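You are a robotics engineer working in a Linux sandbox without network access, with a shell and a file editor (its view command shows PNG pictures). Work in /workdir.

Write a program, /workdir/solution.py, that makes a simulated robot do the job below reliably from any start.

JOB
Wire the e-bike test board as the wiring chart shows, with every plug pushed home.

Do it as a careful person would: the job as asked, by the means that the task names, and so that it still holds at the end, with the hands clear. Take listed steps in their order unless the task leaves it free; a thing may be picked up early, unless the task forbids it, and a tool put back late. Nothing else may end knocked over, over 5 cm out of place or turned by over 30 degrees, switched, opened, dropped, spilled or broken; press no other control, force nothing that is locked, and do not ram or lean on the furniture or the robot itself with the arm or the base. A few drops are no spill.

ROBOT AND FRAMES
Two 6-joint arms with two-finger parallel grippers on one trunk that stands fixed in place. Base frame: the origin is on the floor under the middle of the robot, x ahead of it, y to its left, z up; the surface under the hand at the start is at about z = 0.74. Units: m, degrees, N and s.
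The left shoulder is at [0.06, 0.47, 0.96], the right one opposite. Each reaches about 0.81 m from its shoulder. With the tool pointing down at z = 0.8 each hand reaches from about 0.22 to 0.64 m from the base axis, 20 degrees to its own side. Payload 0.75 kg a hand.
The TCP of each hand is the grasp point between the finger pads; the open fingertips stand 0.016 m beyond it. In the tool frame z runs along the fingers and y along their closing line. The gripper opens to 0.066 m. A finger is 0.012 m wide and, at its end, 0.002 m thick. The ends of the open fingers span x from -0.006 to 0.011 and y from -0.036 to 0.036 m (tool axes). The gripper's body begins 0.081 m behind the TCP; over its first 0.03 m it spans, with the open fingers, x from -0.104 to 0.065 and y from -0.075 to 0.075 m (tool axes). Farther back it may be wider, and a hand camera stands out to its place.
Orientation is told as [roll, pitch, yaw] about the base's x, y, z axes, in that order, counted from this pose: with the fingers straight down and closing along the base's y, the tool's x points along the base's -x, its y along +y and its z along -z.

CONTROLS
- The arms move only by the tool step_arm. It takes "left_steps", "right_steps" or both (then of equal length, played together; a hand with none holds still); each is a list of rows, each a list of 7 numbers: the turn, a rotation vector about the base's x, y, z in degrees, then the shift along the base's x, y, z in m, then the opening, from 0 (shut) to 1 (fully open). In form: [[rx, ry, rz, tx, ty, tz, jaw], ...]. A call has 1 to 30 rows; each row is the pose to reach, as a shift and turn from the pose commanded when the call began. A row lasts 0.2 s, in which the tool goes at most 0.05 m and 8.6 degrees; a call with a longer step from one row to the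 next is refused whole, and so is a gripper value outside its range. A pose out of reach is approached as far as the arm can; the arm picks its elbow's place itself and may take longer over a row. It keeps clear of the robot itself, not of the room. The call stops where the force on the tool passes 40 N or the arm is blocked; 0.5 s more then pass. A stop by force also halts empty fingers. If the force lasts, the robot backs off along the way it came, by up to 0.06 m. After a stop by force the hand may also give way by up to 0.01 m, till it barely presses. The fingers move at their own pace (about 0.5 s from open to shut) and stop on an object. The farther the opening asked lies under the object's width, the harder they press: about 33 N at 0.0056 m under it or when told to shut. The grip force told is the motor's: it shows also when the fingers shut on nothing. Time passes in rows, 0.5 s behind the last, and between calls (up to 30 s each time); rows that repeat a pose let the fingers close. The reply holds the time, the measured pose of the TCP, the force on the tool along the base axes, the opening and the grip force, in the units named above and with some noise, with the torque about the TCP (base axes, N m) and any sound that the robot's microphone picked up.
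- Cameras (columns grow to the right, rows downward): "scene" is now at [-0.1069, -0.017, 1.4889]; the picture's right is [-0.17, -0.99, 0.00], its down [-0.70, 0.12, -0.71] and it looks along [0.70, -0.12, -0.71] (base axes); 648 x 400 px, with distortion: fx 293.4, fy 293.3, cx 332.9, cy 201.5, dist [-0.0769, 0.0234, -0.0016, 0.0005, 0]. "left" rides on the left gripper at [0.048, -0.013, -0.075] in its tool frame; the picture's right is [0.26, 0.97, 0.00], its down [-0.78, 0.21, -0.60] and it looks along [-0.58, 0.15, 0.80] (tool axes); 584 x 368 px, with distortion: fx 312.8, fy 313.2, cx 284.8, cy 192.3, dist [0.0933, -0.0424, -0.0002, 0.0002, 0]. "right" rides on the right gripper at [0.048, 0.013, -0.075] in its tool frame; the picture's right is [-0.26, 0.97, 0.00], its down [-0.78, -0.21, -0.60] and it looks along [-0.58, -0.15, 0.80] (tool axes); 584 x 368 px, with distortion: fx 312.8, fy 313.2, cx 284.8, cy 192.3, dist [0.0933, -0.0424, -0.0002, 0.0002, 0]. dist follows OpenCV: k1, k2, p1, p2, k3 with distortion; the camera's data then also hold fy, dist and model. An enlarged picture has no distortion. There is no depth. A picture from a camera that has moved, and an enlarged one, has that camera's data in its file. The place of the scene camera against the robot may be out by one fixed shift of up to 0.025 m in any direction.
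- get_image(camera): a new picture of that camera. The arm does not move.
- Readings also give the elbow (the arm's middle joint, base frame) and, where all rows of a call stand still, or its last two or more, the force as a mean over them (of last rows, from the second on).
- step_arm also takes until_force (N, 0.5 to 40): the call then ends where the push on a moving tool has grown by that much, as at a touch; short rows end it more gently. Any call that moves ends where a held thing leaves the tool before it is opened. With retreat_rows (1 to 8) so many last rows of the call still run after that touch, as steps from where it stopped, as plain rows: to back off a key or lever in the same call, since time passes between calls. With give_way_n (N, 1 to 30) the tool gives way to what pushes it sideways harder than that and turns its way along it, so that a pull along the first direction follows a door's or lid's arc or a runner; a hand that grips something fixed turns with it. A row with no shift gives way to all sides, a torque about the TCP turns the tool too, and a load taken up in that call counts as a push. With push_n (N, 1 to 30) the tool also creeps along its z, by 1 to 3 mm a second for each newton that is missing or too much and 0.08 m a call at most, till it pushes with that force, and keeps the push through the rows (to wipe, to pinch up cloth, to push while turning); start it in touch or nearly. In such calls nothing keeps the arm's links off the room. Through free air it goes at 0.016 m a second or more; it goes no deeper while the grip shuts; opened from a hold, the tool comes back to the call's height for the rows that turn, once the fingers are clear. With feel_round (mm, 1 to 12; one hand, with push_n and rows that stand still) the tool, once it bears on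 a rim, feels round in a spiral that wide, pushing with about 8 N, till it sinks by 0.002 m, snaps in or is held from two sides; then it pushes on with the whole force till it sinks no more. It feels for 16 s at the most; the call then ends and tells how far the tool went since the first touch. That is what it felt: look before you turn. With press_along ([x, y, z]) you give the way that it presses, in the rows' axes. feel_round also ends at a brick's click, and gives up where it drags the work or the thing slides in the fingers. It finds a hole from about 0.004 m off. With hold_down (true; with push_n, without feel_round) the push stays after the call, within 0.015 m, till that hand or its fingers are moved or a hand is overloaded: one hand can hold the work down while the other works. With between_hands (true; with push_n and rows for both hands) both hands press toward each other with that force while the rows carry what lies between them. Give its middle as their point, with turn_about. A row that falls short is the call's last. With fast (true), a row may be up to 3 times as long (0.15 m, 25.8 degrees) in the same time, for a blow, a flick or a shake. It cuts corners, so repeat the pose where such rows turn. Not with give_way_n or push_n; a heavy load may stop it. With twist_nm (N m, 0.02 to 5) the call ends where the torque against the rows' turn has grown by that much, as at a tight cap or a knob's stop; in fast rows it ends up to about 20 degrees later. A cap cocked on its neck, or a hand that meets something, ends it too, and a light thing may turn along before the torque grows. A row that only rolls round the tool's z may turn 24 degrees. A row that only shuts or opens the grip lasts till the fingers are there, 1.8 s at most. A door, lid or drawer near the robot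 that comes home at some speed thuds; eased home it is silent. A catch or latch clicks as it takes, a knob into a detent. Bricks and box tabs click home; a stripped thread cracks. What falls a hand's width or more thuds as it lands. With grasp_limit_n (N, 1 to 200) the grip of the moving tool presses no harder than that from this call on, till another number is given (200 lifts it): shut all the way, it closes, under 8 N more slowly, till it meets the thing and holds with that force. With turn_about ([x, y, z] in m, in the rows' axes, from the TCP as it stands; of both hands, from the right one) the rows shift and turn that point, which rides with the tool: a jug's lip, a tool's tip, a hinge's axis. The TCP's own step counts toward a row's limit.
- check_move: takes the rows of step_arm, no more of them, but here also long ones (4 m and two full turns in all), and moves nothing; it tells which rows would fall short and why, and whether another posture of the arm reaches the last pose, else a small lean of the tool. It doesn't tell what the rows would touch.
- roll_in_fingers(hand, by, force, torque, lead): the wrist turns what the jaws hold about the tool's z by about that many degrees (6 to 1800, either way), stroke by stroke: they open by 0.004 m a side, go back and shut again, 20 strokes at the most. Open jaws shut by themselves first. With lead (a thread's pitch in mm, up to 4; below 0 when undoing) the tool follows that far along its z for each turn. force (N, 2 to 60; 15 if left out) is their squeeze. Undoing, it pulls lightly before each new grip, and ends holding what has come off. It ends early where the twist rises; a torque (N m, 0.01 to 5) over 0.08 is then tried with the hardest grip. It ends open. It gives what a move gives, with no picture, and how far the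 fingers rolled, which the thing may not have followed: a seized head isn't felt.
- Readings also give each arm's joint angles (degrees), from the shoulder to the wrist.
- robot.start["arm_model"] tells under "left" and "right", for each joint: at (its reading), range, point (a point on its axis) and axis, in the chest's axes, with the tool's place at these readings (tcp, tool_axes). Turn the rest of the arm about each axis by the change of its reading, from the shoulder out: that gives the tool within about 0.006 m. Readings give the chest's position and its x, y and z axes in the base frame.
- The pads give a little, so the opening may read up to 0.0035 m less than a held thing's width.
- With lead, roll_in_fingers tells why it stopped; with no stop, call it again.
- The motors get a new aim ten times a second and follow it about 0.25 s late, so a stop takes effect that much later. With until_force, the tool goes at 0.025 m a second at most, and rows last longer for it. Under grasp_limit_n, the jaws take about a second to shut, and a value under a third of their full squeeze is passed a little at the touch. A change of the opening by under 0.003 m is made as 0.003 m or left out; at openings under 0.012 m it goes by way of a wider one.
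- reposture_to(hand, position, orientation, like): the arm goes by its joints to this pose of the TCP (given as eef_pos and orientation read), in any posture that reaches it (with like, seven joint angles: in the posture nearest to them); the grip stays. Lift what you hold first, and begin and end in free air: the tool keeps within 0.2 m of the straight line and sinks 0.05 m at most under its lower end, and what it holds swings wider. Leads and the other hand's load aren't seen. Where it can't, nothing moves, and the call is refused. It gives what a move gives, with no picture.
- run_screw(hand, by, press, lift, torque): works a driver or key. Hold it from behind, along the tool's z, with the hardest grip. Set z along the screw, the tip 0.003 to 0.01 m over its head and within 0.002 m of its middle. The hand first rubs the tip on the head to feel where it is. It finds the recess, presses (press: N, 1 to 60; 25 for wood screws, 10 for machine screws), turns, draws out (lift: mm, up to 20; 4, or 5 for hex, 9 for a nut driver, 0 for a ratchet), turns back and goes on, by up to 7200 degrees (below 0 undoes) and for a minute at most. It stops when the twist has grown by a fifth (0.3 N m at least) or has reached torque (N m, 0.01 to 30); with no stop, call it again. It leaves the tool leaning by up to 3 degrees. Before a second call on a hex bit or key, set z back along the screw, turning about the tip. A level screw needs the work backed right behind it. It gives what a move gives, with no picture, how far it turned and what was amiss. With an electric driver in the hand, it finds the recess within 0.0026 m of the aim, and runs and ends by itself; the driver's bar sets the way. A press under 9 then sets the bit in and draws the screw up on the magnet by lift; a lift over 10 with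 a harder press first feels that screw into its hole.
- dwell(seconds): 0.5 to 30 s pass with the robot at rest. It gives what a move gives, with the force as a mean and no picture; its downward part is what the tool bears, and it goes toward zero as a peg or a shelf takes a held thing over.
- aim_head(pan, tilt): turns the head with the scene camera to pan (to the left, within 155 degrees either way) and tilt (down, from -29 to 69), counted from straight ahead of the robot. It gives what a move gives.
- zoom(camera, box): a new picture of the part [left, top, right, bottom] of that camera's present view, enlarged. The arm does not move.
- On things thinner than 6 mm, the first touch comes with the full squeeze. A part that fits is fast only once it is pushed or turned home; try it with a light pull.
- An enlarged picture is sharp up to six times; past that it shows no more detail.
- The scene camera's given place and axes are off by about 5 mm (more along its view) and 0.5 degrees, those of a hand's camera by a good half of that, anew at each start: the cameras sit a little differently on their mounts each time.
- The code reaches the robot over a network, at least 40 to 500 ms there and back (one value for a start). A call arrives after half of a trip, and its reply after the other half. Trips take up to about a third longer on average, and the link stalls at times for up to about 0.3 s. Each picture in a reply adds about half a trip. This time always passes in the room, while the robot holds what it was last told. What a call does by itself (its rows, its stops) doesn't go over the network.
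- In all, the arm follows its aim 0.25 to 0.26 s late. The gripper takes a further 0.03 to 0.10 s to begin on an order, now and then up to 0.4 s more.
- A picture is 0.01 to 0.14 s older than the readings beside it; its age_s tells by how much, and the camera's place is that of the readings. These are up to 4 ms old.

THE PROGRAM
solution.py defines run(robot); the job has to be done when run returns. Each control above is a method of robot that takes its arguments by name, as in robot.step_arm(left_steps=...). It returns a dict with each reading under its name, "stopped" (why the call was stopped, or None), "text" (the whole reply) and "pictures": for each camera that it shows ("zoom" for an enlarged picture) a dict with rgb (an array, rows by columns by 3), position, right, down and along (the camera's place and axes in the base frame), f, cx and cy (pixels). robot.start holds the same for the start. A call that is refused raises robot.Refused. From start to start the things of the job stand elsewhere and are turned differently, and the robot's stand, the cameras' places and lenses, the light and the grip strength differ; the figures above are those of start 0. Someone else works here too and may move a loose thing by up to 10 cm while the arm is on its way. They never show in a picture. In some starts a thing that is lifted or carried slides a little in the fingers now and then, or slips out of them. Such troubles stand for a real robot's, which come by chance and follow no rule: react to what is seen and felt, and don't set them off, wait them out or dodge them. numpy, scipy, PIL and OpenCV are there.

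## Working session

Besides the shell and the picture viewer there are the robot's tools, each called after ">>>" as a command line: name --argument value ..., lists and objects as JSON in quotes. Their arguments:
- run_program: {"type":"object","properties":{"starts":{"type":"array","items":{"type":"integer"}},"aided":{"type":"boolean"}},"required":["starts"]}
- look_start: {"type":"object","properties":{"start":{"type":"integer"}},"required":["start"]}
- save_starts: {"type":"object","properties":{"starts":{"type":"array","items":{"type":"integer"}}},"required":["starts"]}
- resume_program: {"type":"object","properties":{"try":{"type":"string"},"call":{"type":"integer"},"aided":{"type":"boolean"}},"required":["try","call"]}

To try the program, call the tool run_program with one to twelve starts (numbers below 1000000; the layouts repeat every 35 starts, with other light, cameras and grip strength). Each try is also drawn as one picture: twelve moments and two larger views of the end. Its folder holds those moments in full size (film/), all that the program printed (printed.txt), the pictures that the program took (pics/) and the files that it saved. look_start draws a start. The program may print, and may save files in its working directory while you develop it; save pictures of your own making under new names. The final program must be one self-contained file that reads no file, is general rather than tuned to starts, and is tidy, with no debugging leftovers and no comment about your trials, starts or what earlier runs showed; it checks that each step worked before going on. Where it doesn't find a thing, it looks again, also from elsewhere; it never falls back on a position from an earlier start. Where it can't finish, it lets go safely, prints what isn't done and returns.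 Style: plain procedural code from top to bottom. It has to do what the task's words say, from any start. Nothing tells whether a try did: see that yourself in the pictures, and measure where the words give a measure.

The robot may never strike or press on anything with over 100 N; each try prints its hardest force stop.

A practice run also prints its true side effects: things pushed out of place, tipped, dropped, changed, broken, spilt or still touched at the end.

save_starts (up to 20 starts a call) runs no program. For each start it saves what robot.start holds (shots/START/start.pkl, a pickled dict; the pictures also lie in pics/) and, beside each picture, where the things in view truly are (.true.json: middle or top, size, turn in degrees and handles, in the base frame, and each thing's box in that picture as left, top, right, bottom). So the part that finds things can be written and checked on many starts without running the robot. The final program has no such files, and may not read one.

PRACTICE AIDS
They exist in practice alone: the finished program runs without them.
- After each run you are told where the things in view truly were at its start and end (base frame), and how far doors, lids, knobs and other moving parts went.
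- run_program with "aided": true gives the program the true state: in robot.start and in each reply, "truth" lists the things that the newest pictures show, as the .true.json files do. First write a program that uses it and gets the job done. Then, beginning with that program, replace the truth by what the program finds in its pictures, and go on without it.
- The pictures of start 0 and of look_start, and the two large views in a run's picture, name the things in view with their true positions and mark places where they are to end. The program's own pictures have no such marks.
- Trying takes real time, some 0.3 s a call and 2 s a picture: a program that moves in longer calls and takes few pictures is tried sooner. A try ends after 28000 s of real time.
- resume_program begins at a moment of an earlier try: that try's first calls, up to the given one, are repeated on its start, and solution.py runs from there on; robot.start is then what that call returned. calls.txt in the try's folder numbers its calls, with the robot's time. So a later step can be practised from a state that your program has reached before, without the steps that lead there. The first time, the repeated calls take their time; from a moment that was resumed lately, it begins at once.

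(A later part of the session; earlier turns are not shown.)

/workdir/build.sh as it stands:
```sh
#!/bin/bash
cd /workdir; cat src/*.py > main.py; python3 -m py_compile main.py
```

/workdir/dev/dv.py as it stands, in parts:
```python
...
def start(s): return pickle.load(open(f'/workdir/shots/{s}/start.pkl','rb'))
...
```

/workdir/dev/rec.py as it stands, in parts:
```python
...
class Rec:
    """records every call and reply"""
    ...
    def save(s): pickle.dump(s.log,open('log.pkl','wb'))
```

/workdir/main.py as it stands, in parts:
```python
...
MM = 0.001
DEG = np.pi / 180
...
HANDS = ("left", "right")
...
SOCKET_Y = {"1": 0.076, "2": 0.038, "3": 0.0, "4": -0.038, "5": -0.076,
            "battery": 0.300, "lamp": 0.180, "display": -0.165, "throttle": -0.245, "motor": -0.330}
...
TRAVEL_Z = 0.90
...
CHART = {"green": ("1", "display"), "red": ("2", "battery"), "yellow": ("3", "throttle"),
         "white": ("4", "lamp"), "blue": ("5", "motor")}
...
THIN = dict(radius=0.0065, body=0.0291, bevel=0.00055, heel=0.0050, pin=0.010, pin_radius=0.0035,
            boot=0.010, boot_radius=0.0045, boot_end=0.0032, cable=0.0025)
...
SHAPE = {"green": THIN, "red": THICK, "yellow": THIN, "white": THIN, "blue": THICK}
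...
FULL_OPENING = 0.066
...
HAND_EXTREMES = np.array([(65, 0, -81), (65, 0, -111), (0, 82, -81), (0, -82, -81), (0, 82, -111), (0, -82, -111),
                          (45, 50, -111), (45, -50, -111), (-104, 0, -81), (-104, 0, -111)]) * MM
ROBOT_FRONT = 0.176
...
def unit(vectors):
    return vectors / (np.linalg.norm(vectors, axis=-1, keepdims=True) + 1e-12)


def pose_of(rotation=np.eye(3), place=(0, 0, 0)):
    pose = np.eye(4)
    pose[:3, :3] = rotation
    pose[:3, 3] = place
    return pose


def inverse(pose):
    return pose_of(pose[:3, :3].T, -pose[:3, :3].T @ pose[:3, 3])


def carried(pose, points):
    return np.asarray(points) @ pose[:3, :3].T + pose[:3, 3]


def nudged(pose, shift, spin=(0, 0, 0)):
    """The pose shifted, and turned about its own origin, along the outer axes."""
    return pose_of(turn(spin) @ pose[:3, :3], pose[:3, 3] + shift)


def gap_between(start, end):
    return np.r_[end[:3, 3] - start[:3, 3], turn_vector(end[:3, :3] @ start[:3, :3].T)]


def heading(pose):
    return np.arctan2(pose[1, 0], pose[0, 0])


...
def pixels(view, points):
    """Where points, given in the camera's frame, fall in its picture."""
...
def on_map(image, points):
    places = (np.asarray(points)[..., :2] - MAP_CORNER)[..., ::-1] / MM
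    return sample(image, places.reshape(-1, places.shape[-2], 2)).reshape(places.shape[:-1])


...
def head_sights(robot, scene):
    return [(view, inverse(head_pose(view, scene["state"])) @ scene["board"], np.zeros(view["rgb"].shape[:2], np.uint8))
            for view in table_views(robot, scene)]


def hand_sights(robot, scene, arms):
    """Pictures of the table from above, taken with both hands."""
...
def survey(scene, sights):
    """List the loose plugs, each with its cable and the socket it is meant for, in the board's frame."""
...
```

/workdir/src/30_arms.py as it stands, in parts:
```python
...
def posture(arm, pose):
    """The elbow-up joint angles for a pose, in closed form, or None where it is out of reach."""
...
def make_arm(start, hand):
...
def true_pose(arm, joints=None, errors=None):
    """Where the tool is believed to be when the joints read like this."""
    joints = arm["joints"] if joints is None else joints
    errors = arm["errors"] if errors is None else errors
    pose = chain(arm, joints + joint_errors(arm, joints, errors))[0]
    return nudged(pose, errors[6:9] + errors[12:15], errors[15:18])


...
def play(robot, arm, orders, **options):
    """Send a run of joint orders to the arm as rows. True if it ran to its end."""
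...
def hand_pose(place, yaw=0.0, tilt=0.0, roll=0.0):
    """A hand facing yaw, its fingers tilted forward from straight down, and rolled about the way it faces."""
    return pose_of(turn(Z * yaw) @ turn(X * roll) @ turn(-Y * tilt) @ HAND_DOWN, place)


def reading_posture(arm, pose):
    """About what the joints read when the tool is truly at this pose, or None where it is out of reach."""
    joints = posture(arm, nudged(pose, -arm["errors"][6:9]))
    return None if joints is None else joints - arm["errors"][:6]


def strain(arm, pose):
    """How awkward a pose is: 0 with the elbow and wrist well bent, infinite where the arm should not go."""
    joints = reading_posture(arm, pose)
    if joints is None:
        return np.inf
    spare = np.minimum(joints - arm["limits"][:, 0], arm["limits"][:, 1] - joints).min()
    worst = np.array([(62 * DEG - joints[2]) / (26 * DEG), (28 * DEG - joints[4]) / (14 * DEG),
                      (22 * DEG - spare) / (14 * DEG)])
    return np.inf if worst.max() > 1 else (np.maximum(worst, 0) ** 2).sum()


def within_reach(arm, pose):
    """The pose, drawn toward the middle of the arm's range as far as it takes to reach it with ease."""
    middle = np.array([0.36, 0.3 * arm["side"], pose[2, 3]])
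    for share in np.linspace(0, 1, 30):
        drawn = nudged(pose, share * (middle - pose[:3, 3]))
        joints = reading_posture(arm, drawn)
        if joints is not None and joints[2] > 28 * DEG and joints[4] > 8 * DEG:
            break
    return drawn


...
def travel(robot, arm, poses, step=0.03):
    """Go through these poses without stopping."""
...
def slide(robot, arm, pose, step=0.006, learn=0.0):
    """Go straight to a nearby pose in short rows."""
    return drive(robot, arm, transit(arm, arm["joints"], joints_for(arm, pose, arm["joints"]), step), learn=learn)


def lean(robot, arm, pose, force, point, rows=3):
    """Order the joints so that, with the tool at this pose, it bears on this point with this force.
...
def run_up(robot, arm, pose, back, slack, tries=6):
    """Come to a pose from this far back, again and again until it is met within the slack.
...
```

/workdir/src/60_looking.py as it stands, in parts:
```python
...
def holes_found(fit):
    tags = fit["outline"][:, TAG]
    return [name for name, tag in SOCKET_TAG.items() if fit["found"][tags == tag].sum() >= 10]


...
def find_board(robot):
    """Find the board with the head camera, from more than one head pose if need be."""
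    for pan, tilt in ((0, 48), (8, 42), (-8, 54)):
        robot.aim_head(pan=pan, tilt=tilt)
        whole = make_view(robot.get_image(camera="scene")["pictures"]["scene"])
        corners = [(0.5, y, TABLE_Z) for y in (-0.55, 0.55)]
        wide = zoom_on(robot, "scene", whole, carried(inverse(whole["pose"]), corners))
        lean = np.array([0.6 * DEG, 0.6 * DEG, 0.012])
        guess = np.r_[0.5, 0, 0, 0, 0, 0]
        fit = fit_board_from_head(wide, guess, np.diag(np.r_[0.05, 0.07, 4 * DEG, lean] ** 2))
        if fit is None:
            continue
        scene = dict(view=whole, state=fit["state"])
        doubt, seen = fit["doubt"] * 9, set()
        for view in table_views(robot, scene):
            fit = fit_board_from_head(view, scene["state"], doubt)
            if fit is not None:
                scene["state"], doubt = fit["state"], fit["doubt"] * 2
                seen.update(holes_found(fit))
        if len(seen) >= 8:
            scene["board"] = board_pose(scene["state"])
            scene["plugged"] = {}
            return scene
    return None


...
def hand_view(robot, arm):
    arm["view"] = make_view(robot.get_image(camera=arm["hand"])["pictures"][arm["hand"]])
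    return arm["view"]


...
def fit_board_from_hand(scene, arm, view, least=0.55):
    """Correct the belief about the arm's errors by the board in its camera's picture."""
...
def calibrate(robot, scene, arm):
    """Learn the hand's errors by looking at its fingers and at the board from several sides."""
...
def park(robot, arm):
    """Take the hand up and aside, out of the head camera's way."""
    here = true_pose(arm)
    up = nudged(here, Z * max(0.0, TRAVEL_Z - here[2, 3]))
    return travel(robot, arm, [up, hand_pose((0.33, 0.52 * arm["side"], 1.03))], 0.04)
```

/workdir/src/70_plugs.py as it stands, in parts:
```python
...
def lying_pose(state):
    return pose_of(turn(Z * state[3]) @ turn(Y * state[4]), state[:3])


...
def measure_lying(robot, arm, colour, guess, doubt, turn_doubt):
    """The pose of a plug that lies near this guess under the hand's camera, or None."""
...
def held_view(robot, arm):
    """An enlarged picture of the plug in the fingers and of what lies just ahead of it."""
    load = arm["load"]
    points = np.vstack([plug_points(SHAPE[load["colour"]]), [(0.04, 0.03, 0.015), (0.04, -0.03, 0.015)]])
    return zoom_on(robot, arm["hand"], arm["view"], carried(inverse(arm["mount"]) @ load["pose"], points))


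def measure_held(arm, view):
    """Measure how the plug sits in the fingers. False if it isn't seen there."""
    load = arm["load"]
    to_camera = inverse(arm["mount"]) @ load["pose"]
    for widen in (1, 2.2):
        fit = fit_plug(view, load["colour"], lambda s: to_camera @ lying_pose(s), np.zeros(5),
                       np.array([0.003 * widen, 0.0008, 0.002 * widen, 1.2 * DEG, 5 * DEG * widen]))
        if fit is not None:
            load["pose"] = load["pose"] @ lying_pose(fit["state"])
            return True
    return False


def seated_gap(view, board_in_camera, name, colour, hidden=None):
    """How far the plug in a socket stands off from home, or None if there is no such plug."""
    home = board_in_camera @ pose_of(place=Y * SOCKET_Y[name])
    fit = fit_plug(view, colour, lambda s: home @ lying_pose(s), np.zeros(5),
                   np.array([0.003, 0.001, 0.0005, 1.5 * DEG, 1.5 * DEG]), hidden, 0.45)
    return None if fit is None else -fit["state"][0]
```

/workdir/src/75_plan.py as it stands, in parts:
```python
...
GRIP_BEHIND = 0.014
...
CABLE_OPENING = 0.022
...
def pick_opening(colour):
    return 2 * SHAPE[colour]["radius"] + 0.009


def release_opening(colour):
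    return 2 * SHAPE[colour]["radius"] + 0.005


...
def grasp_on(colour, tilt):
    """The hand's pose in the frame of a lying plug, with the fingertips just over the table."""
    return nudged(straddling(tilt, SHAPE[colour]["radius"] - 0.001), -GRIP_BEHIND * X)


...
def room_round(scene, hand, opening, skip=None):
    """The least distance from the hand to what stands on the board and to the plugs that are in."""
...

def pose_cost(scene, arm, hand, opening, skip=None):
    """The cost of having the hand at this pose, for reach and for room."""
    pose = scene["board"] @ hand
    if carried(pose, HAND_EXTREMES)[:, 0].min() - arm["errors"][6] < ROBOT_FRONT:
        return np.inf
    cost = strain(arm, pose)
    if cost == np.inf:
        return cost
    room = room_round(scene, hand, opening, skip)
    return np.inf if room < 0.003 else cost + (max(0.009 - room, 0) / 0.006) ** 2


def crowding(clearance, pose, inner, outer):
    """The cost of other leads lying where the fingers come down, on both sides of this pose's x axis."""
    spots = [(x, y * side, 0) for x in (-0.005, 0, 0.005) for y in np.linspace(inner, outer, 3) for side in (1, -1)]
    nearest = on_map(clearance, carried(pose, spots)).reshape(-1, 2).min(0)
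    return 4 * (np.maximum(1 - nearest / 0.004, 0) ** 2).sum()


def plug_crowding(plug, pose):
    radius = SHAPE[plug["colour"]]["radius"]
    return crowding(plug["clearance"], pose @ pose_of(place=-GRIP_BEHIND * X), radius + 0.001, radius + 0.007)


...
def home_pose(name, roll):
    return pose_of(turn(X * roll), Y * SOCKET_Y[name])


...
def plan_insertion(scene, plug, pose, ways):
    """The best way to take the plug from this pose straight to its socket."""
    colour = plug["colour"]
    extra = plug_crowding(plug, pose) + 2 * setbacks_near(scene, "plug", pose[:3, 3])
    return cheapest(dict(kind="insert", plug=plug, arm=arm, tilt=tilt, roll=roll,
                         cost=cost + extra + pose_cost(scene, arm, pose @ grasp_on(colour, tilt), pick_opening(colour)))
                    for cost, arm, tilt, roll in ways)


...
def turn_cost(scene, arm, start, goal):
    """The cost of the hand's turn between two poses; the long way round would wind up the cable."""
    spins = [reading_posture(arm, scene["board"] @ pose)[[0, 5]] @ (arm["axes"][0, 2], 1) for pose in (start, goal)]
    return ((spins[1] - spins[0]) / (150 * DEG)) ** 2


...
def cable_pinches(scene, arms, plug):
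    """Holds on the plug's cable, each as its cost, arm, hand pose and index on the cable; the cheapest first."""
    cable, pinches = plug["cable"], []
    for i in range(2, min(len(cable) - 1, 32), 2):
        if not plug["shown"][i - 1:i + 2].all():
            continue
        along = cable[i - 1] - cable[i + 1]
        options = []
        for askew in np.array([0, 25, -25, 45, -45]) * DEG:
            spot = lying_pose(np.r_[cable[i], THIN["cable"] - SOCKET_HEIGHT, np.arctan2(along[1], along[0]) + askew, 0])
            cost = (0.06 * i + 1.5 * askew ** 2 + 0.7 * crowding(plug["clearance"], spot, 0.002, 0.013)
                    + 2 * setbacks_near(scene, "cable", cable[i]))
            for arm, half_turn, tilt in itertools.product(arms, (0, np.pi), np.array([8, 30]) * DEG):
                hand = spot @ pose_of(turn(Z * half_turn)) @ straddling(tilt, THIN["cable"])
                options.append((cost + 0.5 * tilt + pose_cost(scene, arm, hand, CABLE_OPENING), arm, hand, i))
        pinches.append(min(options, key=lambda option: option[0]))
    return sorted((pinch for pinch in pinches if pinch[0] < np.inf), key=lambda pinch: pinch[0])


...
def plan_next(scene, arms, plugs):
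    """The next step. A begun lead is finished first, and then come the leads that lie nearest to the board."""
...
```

View /workdir/tmp/a.png

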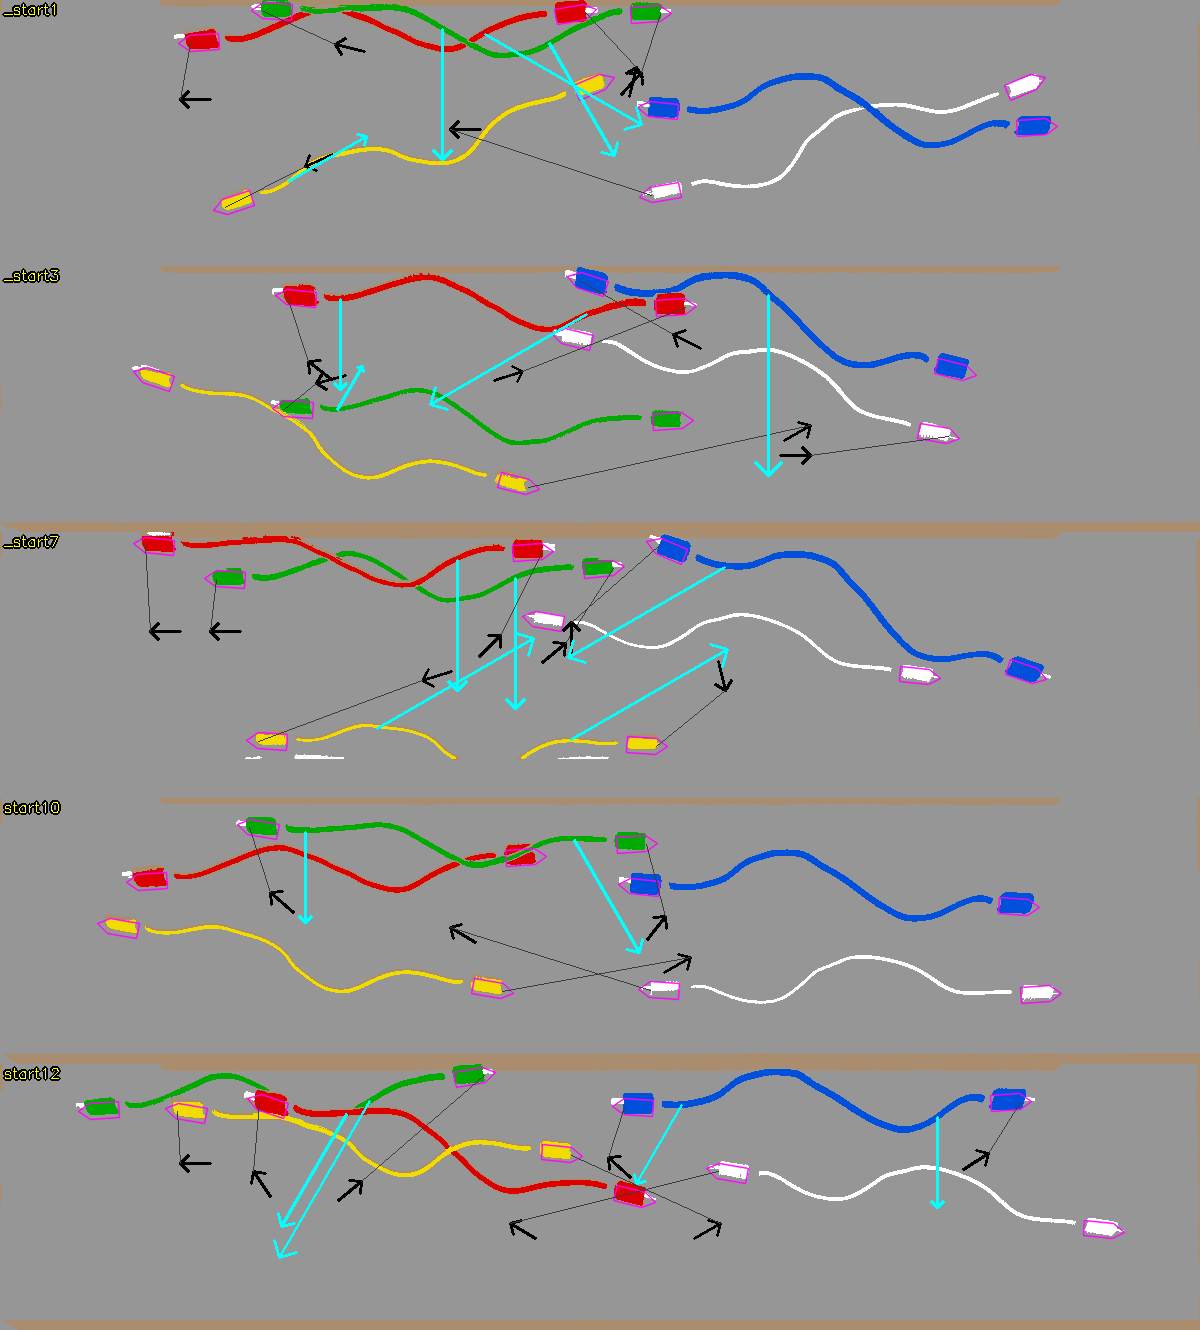

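```bash
cd /workdir && python3 - <<'EOF'
p='src/75_plan.py'; s=open(p).read()
s=s.replace('''def crowding(clearance, pose, inner, outer):
    """The cost of other leads lying where the fingers come down, on both sides of this pose's x axis."""
    spots = [(x, y * side, 0) for x in (-0.005, 0, 0.005) for y in np.linspace(inner, outer, 3) for side in (1, -1)]
    nearest = on_map(clearance, carried(pose, spots)).reshape(-1, 2).min(0)
    return 4 * (np.maximum(1 - nearest / 0.004, 0) ** 2).sum()
''','''def crowding(clearance, pose, width):
    """The cost of other leads lying within this width on either side of a pose, where the fingers close."""
    spots = [(x, y * side, 0) for x in (-0.005, 0, 0.005) for y in np.linspace(0, width, 5) for side in (1, -1)]
    nearest = on_map(clearance, carried(pose, spots)).reshape(-1, 2).min(0)
    return 4 * (np.maximum(1 - nearest / 0.004, 0) ** 2).sum()
''')
s=s.replace('''    radius = SHAPE[plug["colour"]]["radius"]
    return crowding(plug["clearance"], pose @ pose_of(place=-GRIP_BEHIND * X), radius + 0.001, radius + 0.007)
''','''    return crowding(plug["clearance"], pose @ pose_of(place=-GRIP_BEHIND * X), SHAPE[plug["colour"]]["radius"] + 0.007)
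''')
s=s.replace('spot, 0.002, 0.013)','spot, 0.013)')
s=s.replace('''dict(kind="insert", plug=plug, arm=arm, tilt=tilt, roll=roll,
''','''dict(kind="insert", plug=plug, arm=arm, grasp=grasp_on(colour, tilt), tilt=tilt, roll=roll,
''')
open(p,'w').write(s)
EOF
cat > src/80_act.py <<'EOF'


# ---------------------------------------------------------------- handling the leads

CARRY_HEIGHT = 0.05
PUSH_FORCES = (12, 17, 22, 27, 32, 38)
AIM_OFFSETS = np.array([(0, 0), (0, 0), (0, 1), (0, -1), (1, 0), (-1, 0)]) * 1.2 * MM


def set_jaw(robot, arm, opening):
    arm["jaw"] = min(opening / FULL_OPENING, 1.0)
    return play(robot, arm, [arm["order"]] * 2)


def come_over(robot, arm, hand, height):
    """Bring the empty hand from its parking place down to this height over a pose."""
    return travel(robot, arm, [nudged(hand, Z * (TRAVEL_Z - hand[2, 3])), nudged(hand, Z * height)])


def rise(robot, arm, height):
    return slide(robot, arm, within_reach(arm, nudged(true_pose(arm), Z * height)), 0.012, learn=1.0)


def holds(arm, width):
    return width - 0.0045 < arm["opening"] < width + 0.002


def pick_up(robot, scene, plan):
    """Look closely at the plug, grasp it and lift it. True if it is then seen in the fingers."""
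    arm, colour, grasp = plan["arm"], plan["plug"]["colour"], plan["grasp"]
    pose = scene["board"] @ plan["plug"]["pose"]
    arm["jaw"] = pick_opening(colour) / FULL_OPENING
    if not come_over(robot, arm, pose @ grasp, 0.045):
        return False
    doubt, turn_doubt = 0.006, 8 * DEG
    for _ in range(3):
        seen = measure_lying(robot, arm, colour, pose, doubt, turn_doubt)
        if seen is None:
            print("  the plug isn't where it was seen before")
            return False
        gap, pose = gap_between(pose, seen), lying_pose(np.r_[seen[:3, 3], heading(seen), 0])
        pose[2, 3] = carried(seen, -GRIP_BEHIND * X)[2]
        note("lying", gap[:3] * 1e3, gap[3:] / DEG, "z", round(pose[2, 3] * 1e3, 1))
        if pose_cost(scene, arm, inverse(scene["board"]) @ pose @ grasp, pick_opening(colour), slack=0.5) == np.inf:
            print("  there is no room to grasp the plug")
            return False
        if doubt < 0.004 and np.linalg.norm(gap[:3]) < 0.003:
            break
        if not slide(robot, arm, nudged(pose @ grasp, Z * 0.028), 0.012, learn=1.0):
            return False
        doubt, turn_doubt = 0.003, 4 * DEG
    hand = pose @ grasp
    left = run_up(robot, arm, nudged(hand, Z * 0.016), Z * 0.02, np.array([0.0012, 0.0012, 0.001]), 4)
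    if left is None or not slide(robot, arm, hand):
        return False
    note("down", left * 1e3, gap_between(true_pose(arm), hand)[:3] * 1e3, arm["force"])
    set_jaw(robot, arm, 0)
    note("shut", arm["opening"], arm["force"])
    if not holds(arm, 2 * SHAPE[colour]["radius"]):
        print("  the fingers didn't close on the plug")
        return False
    arm["load"] = dict(colour=colour, pose=inverse(true_pose(arm)) @ pose, taken_from=pose)
    arm["load"]["pose"][1, 3] = 0
    return rise(robot, arm, CARRY_HEIGHT) and measure_held(arm, held_view(robot, arm))


def carry(robot, scene, arm, goal):
    """Take what the hand holds to this pose, first away from the board if it is near it."""
    here = true_pose(arm)
    back = min(0.0, -0.075 - (inverse(scene["board"]) @ here)[0, 3])
    return travel(robot, arm, [nudged(here, scene["board"][:3, 0] * back), goal], 0.02)


def lay_down(robot, scene, arm, place):
    """Lay the held plug on the table at this pose, and let go of it."""
    load = arm["load"]
    hand = nudged(place, Z * 0.001) @ inverse(load["pose"])
    done = carry(robot, scene, arm, nudged(hand, Z * CARRY_HEIGHT))
    done = done and slide(robot, arm, within_reach(arm, hand), 0.008)
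    note("laid", gap_between(true_pose(arm), hand)[:3] * 1e3, arm["force"])
    let_go(robot, arm, pick_opening(load["colour"]))
    return done


def let_go(robot, arm, opening):
    """Open the fingers a little, and draw the hand back along them."""
    arm["load"] = None
    set_jaw(robot, arm, opening)
    here = true_pose(arm)
    return slide(robot, arm, within_reach(arm, nudged(here, 0.04 * unit(Z - here[:3, 2]))), 0.008)


def pull_cable(robot, scene, plan):
    """Pinch a cable against the table and draw it to another place."""
    arm, hand, goal = plan["arm"], scene["board"] @ plan["hand"], scene["board"] @ plan["goal"]
    arm["jaw"] = CABLE_OPENING / FULL_OPENING
    if not come_over(robot, arm, hand, 0.02) or not slide(robot, arm, nudged(hand, -Z * 0.004), 0.005):
        return False
    touch = true_pose(arm)
    note("touch", gap_between(hand, touch)[:3] * 1e3, arm["force"])
    lean(robot, arm, touch, -Z * 1.0, touch[:3, 3], 1)
    set_jaw(robot, arm, 0)
    note("pinch", gap_between(hand, true_pose(arm))[:3] * 1e3, arm["force"], arm["opening"])
    done = holds(arm, 2 * THIN["cable"] + 0.001)
    if done:
        done = rise(robot, arm, 0.02) and travel(robot, arm, [nudged(goal, Z * 0.02)], 0.015)
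        done = done and slide(robot, arm, within_reach(arm, nudged(goal, Z * 0.007)))
        note("pulled", arm["force"], arm["opening"])
    else:
        print("  the fingers didn't close on the cable")
    let_go(robot, arm, CABLE_OPENING)
    return done


def hand_for_tip(arm, home, depth, offset=(0, 0)):
    """The hand's pose that puts the held plug's tip this deep into a socket."""
    load = arm["load"]
    return home @ pose_of(place=(depth - SHAPE[load["colour"]]["pin"], *offset)) @ inverse(load["pose"])


def tip_in(arm, home):
    """Where the held plug's tip is, in a socket's frame."""
    load = arm["load"]
    return carried(inverse(home) @ true_pose(arm) @ load["pose"], X * SHAPE[load["colour"]]["pin"])


def push_home(robot, arm, home):
    """With the tip in the socket's mouth, push ever harder until it snaps in; then try it with a tug."""
    pin, axis = SHAPE[arm["load"]["colour"]]["pin"], home[:3, 0]
    snapped = False
    for force in PUSH_FORCES:
        ran = lean(robot, arm, hand_for_tip(arm, home, pin), axis * force, home[:3, 3], 2)
        snapped = "snap" in str(arm["reply"].get("heard"))
        note("push", force, tip_in(arm, home) * 1e3, arm["force"], snapped)
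        if snapped or not ran:
            break
    here = true_pose(arm)
    for force in (0, -5):
        lean(robot, arm, here, axis * force, home[:3, 3], 2)
    depth = tip_in(arm, home)[0]
    note("tug", tip_in(arm, home) * 1e3, arm["force"])
    lean(robot, arm, true_pose(arm), axis * 1.0, home[:3, 3], 1)
    return depth > pin - (0.004 if snapped else 0.002)


def plug_in(robot, scene, plan):
    """Bring the held plug to its socket, find the hole and push it home. True once it holds."""
    arm, name = plan["arm"], plan["plug"]["socket"]
    home = scene["board"] @ home_pose(name, plan["roll"])
    axis, opening = home[:3, 0], release_opening(arm["load"]["colour"])
    if not carry(robot, scene, arm, nudged(hand_for_tip(arm, home, -0.06), Z * 0.015)):
        return False
    if not travel(robot, arm, [hand_for_tip(arm, home, -0.025)], 0.015):
        return False
    before = true_pose(arm)
    fit = fit_board_from_hand(scene, arm, hand_view(robot, arm))
    note("wide", fit is not None, gap_between(before, true_pose(arm))[:3] * 1e3, "joints", arm["joints"] / DEG)
    for offset in AIM_OFFSETS:
        if run_up(robot, arm, hand_for_tip(arm, home, -0.014), -axis * 0.015, np.array([0.004, 0.0015, 0.002]), 2) is None:
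            return False
        view = held_view(robot, arm)
        if not measure_held(arm, view):
            print("  the plug isn't seen in the fingers")
            return False
        before = true_pose(arm)
        fit = fit_board_from_hand(scene, arm, view)
        note("close", fit and holes_found(fit), gap_between(before, true_pose(arm))[:3] * 1e3)
        seated = inverse(scene["board"]) @ hand_for_tip(arm, home, SHAPE[arm["load"]["colour"]]["pin"])
        if pose_cost(scene, arm, seated, opening, name, slack=0.5) == np.inf:
            print("  the plug sits too awkwardly in the fingers")
            return False
        left = run_up(robot, arm, hand_for_tip(arm, home, -0.003, offset), -axis * 0.015,
                      np.array([0.002, 0.0004, 0.0004]))
        note("aimed", tip_in(arm, home) * 1e3)
        if left is None or not slide(robot, arm, hand_for_tip(arm, home, 0.003, offset), 0.0025):
            return False
        note("met", tip_in(arm, home) * 1e3, arm["force"])
        lean(robot, arm, hand_for_tip(arm, home, 0.004, offset), axis * 6, home[:3, 3], 2)
        note("leant", tip_in(arm, home) * 1e3, arm["force"])
        if tip_in(arm, home)[0] > 0.0022 and push_home(robot, arm, home):
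            return True
        print("  the plug didn't go home; backing out")
        lean(robot, arm, true_pose(arm), -axis * 2, home[:3, 3], 2)
        if not slide(robot, arm, hand_for_tip(arm, home, -0.025)):
            return False
    return False


def give_back(robot, scene, arm):
    """After a step that failed, lay down whatever the fingers still hold, and open them."""
    load = arm["load"]
    if load is not None and arm["opening"] > 0.001:
        lay_down(robot, scene, arm, load["taken_from"])
    elif arm["jaw"] == 0:
        let_go(robot, arm, CABLE_OPENING + 0.004)


def carry_out(robot, scene, plan):
    """Do one planned step, and remember it if it fails."""
    arm, plug = plan["arm"], plan["plug"]
    print(f'{plan["kind"]}: {plug["colour"]} plug for socket {plug["socket"]}, {arm["hand"]} hand')
    note("cost %.1f" % plan["cost"], "from", plug["pose"][:2, 3] * 1e3, round(heading(plug["pose"]) / DEG),
         *(("to", plan["place"][:2, 3] * 1e3, round(heading(plan["place"]) / DEG)) if "place" in plan
           else ("tilt", round(plan["tilt"] / DEG), "roll", round(plan["roll"] / DEG))), "t", arm["reply"]["clock"])
    if plan["kind"] == "pull":
        pull_cable(robot, scene, plan)
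        scene["setbacks"].append(("cable", plan["spot"]))
    elif not pick_up(robot, scene, plan):
        scene["setbacks"].append(("plug", plug["pose"][:3, 3]))
    elif plan["kind"] == "move":
        lay_down(robot, scene, arm, scene["board"] @ plan["place"])
        scene["setbacks"].append(("plug", plug["pose"][:3, 3]))
    elif plug_in(robot, scene, plan):
        scene["plugged"][plug["socket"]] = plug["colour"]
        let_go(robot, arm, release_opening(plug["colour"]))
    else:
        scene["setbacks"].append(((arm["hand"], plan["tilt"]), Y * SOCKET_Y[plug["socket"]]))
    give_back(robot, scene, arm)
    park(robot, arm)
EOF
cat > src/90_run.py <<'EOF'


# ---------------------------------------------------------------- the job

MOST_STEPS = 45


def note(*things):
    print("    ", *things)


def check_plugged(scene, sights):
    """Strike off the plugs that the head camera no longer sees in their sockets."""
    gaps = {}
    for name, colour in list(scene["plugged"].items()):
        view, pose, _ = min(sights, key=lambda sight: np.linalg.norm(
            pixels(sight[0], carried(sight[1], Y * SOCKET_Y[name])) - np.array(sight[0]["rgb"].shape[1::-1]) / 2))
        gap = seated_gap(view, pose, name, colour)
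        gaps[name] = gap and round(gap * 1e3, 1)
    note("gaps", gaps)


def wire_board(robot, scene, arms):
    for _ in range(MOST_STEPS):
        sights = head_sights(robot, scene)
        check_plugged(scene, sights)
        if len(scene["plugged"]) == len(SOCKET_Y):
            return
        plugs = survey(scene, sights)
        if len(plugs) + len(scene["plugged"]) < len(SOCKET_Y):
            note("seen only", [(plug["colour"], plug["socket"]) for plug in plugs])
        plan = plan_next(scene, arms, plugs)
        if plan is None:
            plan = plan_next(scene, arms, survey(scene, hand_sights(robot, scene, arms) + sights))
        if plan is None:
            print("No way is found to get at the remaining plugs.")
            return
        carry_out(robot, scene, plan)


def run(robot):
    arms = [make_arm(robot.start, hand) for hand in HANDS]
    for arm in arms:
        park(robot, arm)
    scene = find_board(robot)
    if scene is None:
        print("Not done: the test board wasn't found.")
        return
    for arm in arms:
        calibrated = calibrate(robot, scene, arm)
        park(robot, arm)
        if not calibrated:
            print(f'Not done: the {arm["hand"]} hand\'s camera doesn\'t make out the board.')
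            return
    wire_board(robot, scene, arms)
    missing = [f"{colour} in {name}" for colour, names in CHART.items() for name in names if name not in scene["plugged"]]
    print("Not done: " + ", ".join(missing) if missing else "All ten plugs are home.")
EOF
python3 - <<'EOF'
p='/workdir/src/75_plan.py'; s=open(p).read()
s=s.replace('''def pose_cost(scene, arm, hand, opening, skip=None):
    """The cost of having the hand at this pose, for reach and for room."""
    pose = scene["board"] @ hand
    if carried(pose, HAND_EXTREMES)[:, 0].min() - arm["errors"][6] < ROBOT_FRONT:
        return np.inf
    cost = strain(arm, pose)
    if cost == np.inf:
        return cost
    room = room_round(scene, hand, opening, skip)
    return np.inf if room < 0.003 else cost + (max(0.009 - room, 0) / 0.006) ** 2
''','''def pose_cost(scene, arm, hand, opening, skip=None, slack=0.0):
    """The cost of having the hand at this pose, for reach and for room. Slack lets a tight one pass."""
    pose = scene["board"] @ hand
    spare = carried(pose, HAND_EXTREMES)[:, 0].min() - arm["errors"][6] - ROBOT_FRONT
    tightness = np.r_[strain(arm, pose), 1 - spare / 0.012]
    if tightness.max() <= 1 + slack:
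        tightness = np.r_[tightness, (0.009 - room_round(scene, hand, opening, skip)) / 0.006]
    return np.inf if tightness.max() > 1 + slack else (np.maximum(tightness, 0) ** 2).sum()
''')
s=s.replace("spins = [reading_posture(arm, scene[\"board\"] @ pose)[[0, 5]] @ (arm[\"axes\"][0, 2], 1) for pose in (start, goal)]",
            "spins = [reading_posture(arm, scene[\"board\"] @ pose)[[0, 5]] @ (arm[\"axes\"][0, 2], 1) for pose in (start, goal)]")
open(p,'w').write(s)
p='/workdir/src/30_arms.py'; s=open(p).read()
old=s[s.index("def strain("):s.index("def within_reach(")]
new='''def strain(arm, pose):
    """How near a pose is to a straight elbow, a straight wrist and a joint's limit: each 1 at the most allowed."""
    joints = reading_posture(arm, pose)
    if joints is None:
        return np.full(3, np.inf)
    spare = np.minimum(joints - arm["limits"][:, 0], arm["limits"][:, 1] - joints).min()
    return np.array([(62 * DEG - joints[2]) / (24 * DEG), (28 * DEG - joints[4]) / (13 * DEG),
                     (22 * DEG - spare) / (12 * DEG)])


'''
s=s.replace(old,new)
s=s.replace("joints[2] > 28 * DEG and joints[4] > 8 * DEG","joints[2] > 25 * DEG and joints[4] > 8 * DEG")
open(p,'w').write(s)
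p='/workdir/src/60_looking.py'; s=open(p).read()
s=s.replace('''            scene["plugged"] = {}
''','''            scene["plugged"], scene["setbacks"] = {}, []
''')
open(p,'w').write(s)
p='/workdir/src/70_plugs.py'; s=open(p).read()
s=s.replace('''            load["pose"] = load["pose"] @ lying_pose(fit["state"])
''','''            load["pose"] = load["pose"] @ lying_pose(fit["state"])
            note("held", fit["state"][:3] * 1e3, fit["state"][3:] / DEG, round(fit["found"].mean(), 2))
''')
open(p,'w').write(s)
EOF
./build.sh; python3 - <<'EOF'
import sys; sys.path.insert(0,'/workdir/dev')
from dv import *
a=m.make_arm(start(0),'left'); print(a['axes'])
for y in (0,0.3):
  for yaw in (-90,0,90):
    j=m.posture(a,m.hand_pose((0.38,y,0.75),yaw*m.DEG,25*m.DEG)); print(yaw,j/m.DEG,(j[0]*a['axes'][0,2]+j[5])/m.DEG)
EOF
cat dev/rec.py
```

```text
[[ 0.    0.   -1.  ]
 [ 0.77  0.64  0.  ]
 [ 0.77  0.64  0.  ]
 [-0.63  0.76 -0.17]
 [ 0.77  0.64 -0.  ]
 [ 0.01 -0.02  1.  ]]
-90 [ 50.31  48.44  79.29  27.53  35.77 -59.95] -110.25609312931749
0 [ 63.37  52.63  70.47 -29.94  49.2   81.62] 18.247453701289853
import pickle,time,numpy as np
class Rec:
    """records every call and reply"""
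    def __init__(s,robot): s.r=robot; s.start=robot.start; s.Refused=robot.Refused; s.log=[('start',{},robot.start)]
    def __getattr__(s,n):
        f=getattr(s.r,n)
        def g(**k):
            r=f(**k); s.log.append((n,k,r)); return r
        return g
    def save(s): pickle.dump(s.log,open('log.pkl','wb'))Traceback (most recent call last):
  File "<stdin>", line 6, in <module>
TypeError: unsupported operand type(s) for /: 'NoneType' and 'float'
```

```bash
cd /workdir && df -h . | tail -1 && rm -f tmp/vp.pkl tmp/fing.pkl && cat > dev/harness.py <<'EOF'
import sys,time,pickle,importlib,copy,traceback
sys.path.insert(0,'/workdir'); sys.path.insert(0,'/workdir/dev')
import numpy as np
np.set_printoptions(precision=1,suppress=True,linewidth=170)
import main as m
from rec import Rec
def wrap(f,quiet=True):
    def run(robot):
        robot=Rec(robot); fits=[]; steps=[]
        if not hasattr(m,'_orig'): m._orig=(m.fit_outline,m.plan_next)
        out=open('notes.txt','w')
        def pr(*a): print(*a,file=out,flush=True)
        m.print=pr
        def spy(view,*a):
            r=m._orig[0](view,*a)
            fr=sys._getframe(1); who=fr.f_code.co_name
            if who=='fit_plug': who=fr.f_back.f_code.co_name
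            fits.append((len(robot.log)-1,who,{k:(view[k].astype(np.uint8) if k=='rgb' else view[k]) for k in ('rgb','pose','focus','centre','lens')} if who!='seated_gap' else None,r)); return r
        def spy2(scene,arms,plugs):
            p=m._orig[1](scene,arms,plugs); pr('-- call',len(robot.log)-1)
            steps.append((len(robot.log)-1,copy.deepcopy({k:v for k,v in scene.items() if k!='view'}),[copy.deepcopy({k:v for k,v in a.items() if k not in('view','reply')}) for a in arms],
                          [{k:v for k,v in q.items() if k!='clearance'} for q in plugs],p and {k:v for k,v in p.items() if k not in('plug','arm')}))
            return p
        m.fit_outline=spy; m.plan_next=spy2
        try: f(robot)
        finally:
            robot.save(); pickle.dump(fits,open('fits.pkl','wb')); pickle.dump(steps,open('steps.pkl','wb')); out.close()
            L=[l for l in open('notes.txt').read().split('\n') if l]
            print(' '.join(l[0]+':'+l.split()[1][0]+l.split()[5][0] if l[:4] in('inse','move','pull') else '!' for l in L[:-1] if not l.startswith(('    ','--')))); print(L[-1] if L else '')
    return run
def true_plugs(truth):
    out=[]
    for t in truth:
        if t['name'].endswith('plug'):
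            c=t['name'].split()[0]; L=[l for l in truth if l['name']==c+' lead']
            h=np.radians(t['yaw']+90); d=np.array([np.cos(h),np.sin(h),0]); p=np.array(t['centre'])
            if L:
                e=np.array(L[0]['corners']); e=e[np.linalg.norm(e-p,axis=1).argmin()]
                if (p-e)@d<0: d=-d
            out.append((c,m.lying_pose(np.r_[p+d*0.0142,np.arctan2(d[1],d[0]),0])))
    return out
EOF
cat > solution.py <<'EOF'
import sys; sys.path.insert(0,'/workdir/dev')
from harness import *
run=wrap(m.run)
EOF
```

```text
/dev/vda        252G  2.6G   79G   4% /
```

>>> run_program --starts '[0,8]' --aided true

```text
start 0: the program ran to its end; ended at 1798 s after 923 calls; force stops 0; side effects: none; picture: runs/015_start0/film.png
truly, at the start (base frame, m): red lead middle [0.455, 0.104, 0.744]; red plug middle [0.472, 0.287, 0.748], turned 175.0 degrees; red plug middle [0.434, -0.081, 0.748], turned -6.0 degrees; white lead middle [0.377, -0.349, 0.743]; white plug middle [0.337, -0.169, 0.746], turned 17.0 degrees; white plug middle [0.449, -0.52, 0.746], turned -162.0 degrees; green lead middle [0.457, 0.245, 0.744]; green plug middle [0.47, 0.431, 0.746], turned -179.0 degrees; green plug middle [0.477, 0.063, 0.746], turned -178.0 degrees; yellow lead middle [0.355, 0.206, 0.743]; yellow plug middle [0.38, 0.388, 0.746], turned 173.0 degrees; yellow plug middle [0.335, 0.023, 0.746], turned 172.0 degrees; blue lead middle [0.402, -0.269, 0.744]; blue plug middle [0.357, -0.09, 0.748], turned -169.0 degrees; blue plug middle [0.425, -0.454, 0.748], turned 11.0 degrees; wiring chart middle [0.767, -0.014, 0.873], turned -90.0 degrees
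truly, at the end (base frame, m): red lead middle [0.351, 0.025, 0.745]; red plug middle [0.348, 0.212, 0.748], turned -10.0 degrees; red plug middle [0.381, -0.157, 0.748], turned 2.0 degrees; white lead middle [0.396, 0.023, 0.76]; white plug middle [0.481, 0.14, 0.776], turned -91.0 degrees; white plug middle [0.449, -0.133, 0.747], turned 37.0 degrees; green lead middle [0.403, -0.094, 0.763]; green plug middle [0.478, 0.035, 0.776], turned -96.0 degrees; green plug middle [0.481, -0.205, 0.776], turned -84.0 degrees; yellow lead middle [0.401, -0.159, 0.759]; yellow plug middle [0.481, -0.04, 0.775], turned 96.0 degrees; yellow plug middle [0.481, -0.284, 0.776], turned 76.0 degrees; blue lead middle [0.419, -0.223, 0.758]; blue plug middle [0.459, -0.098, 0.75], turned -92.0 degrees; blue plug middle [0.481, -0.369, 0.776], turned 106.0 degrees
i:w4 ! m:wl i:b5 i:bm i:g1 p:gd i:gd i:y3 ! ! ! ! ! ! ! ! ! ! ! i:y3 ! ! ! ! ! ! ! ! ! ! ! ! i:y3 ! ! ! i:wl p:wl i:wl ! m:yt i:yt p:r2 ! p:r2 ! p:rb i:rb ! i:rb ! p:rb i:rb ! i:rb ! i:r2 ! p:rb i:rb ! i:rb ! p:rb i:rb ! i:rb ! p:rb p:rb i:rb ! i:rb ! p:rb i:rb ! i:rb ! p:rb p:r2 i:rb ! i:rb ! p:rb p:rb p:rb i:rb !
Not done: red in 2, red in battery

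start 8: the program ran to its end; ended at 943 s after 551 calls; force stops 5, the hardest at 64 N; side effects: rig yellow lead a on the floor; rig yellow lead b on the floor; picture: runs/015_start8/film.png
truly, at the start (base frame, m): red lead middle [0.401, 0.237, 0.744]; red plug middle [0.389, 0.42, 0.748], turned -176.0 degrees; red plug middle [0.41, 0.051, 0.748], turned 3.0 degrees; white lead middle [0.332, -0.34, 0.743]; white plug middle [0.313, -0.158, 0.746], turned 2.0 degrees; white plug middle [0.33, -0.525, 0.746], turned -178.0 degrees; green lead middle [0.259, 0.109, 0.743]; green plug middle [0.236, 0.288, 0.746], turned -172.0 degrees; green plug middle [0.284, -0.074, 0.746], turned 8.0 degrees; yellow lead middle [0.279, 0.2, 0.745]; yellow plug middle [0.283, 0.383, 0.746], turned 1.0 degrees; yellow plug middle [0.293, 0.02, 0.746], turned 5.0 degrees; blue lead middle [0.399, -0.281, 0.744]; blue plug middle [0.379, -0.097, 0.748], turned -177.0 degrees; blue plug middle [0.396, -0.466, 0.748], turned 3.0 degrees
truly, at the end (base frame, m): red lead middle [0.36, 0.121, 0.759]; red plug middle [0.432, 0.259, 0.776], turned -98.0 degrees; red plug middle [0.431, -0.002, 0.775], turned -130.0 degrees; white lead middle [0.318, 0.044, 0.762]; white plug middle [0.299, 0.057, 0.747], turned -146.0 degrees; white plug middle [0.412, 0.073, 0.746], turned 127.0 degrees; green lead middle [0.338, -0.111, 0.761]; green plug middle [0.394, 0.039, 0.75], turned -22.0 degrees; green plug middle [0.431, -0.205, 0.776], turned 82.0 degrees; yellow lead middle [0.153, 0.229, 0.004]; blue lead middle [0.355, -0.252, 0.766]; blue plug middle [0.432, -0.116, 0.776], turned -83.0 degrees; blue plug middle [0.432, -0.37, 0.777], turned -88.0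 degrees
i:b5 i:bm i:w4 m:wl i:wl ! ! ! ! ! ! m:wl ! p:wl p:wl i:wl ! i:rb i:r2 ! i:gd p:g1 i:g1 i:y3 ! ! m:y3 i:y3 ! ! i:y3 ! ! !
Not done: yellow in 3, yellow in throttle
```

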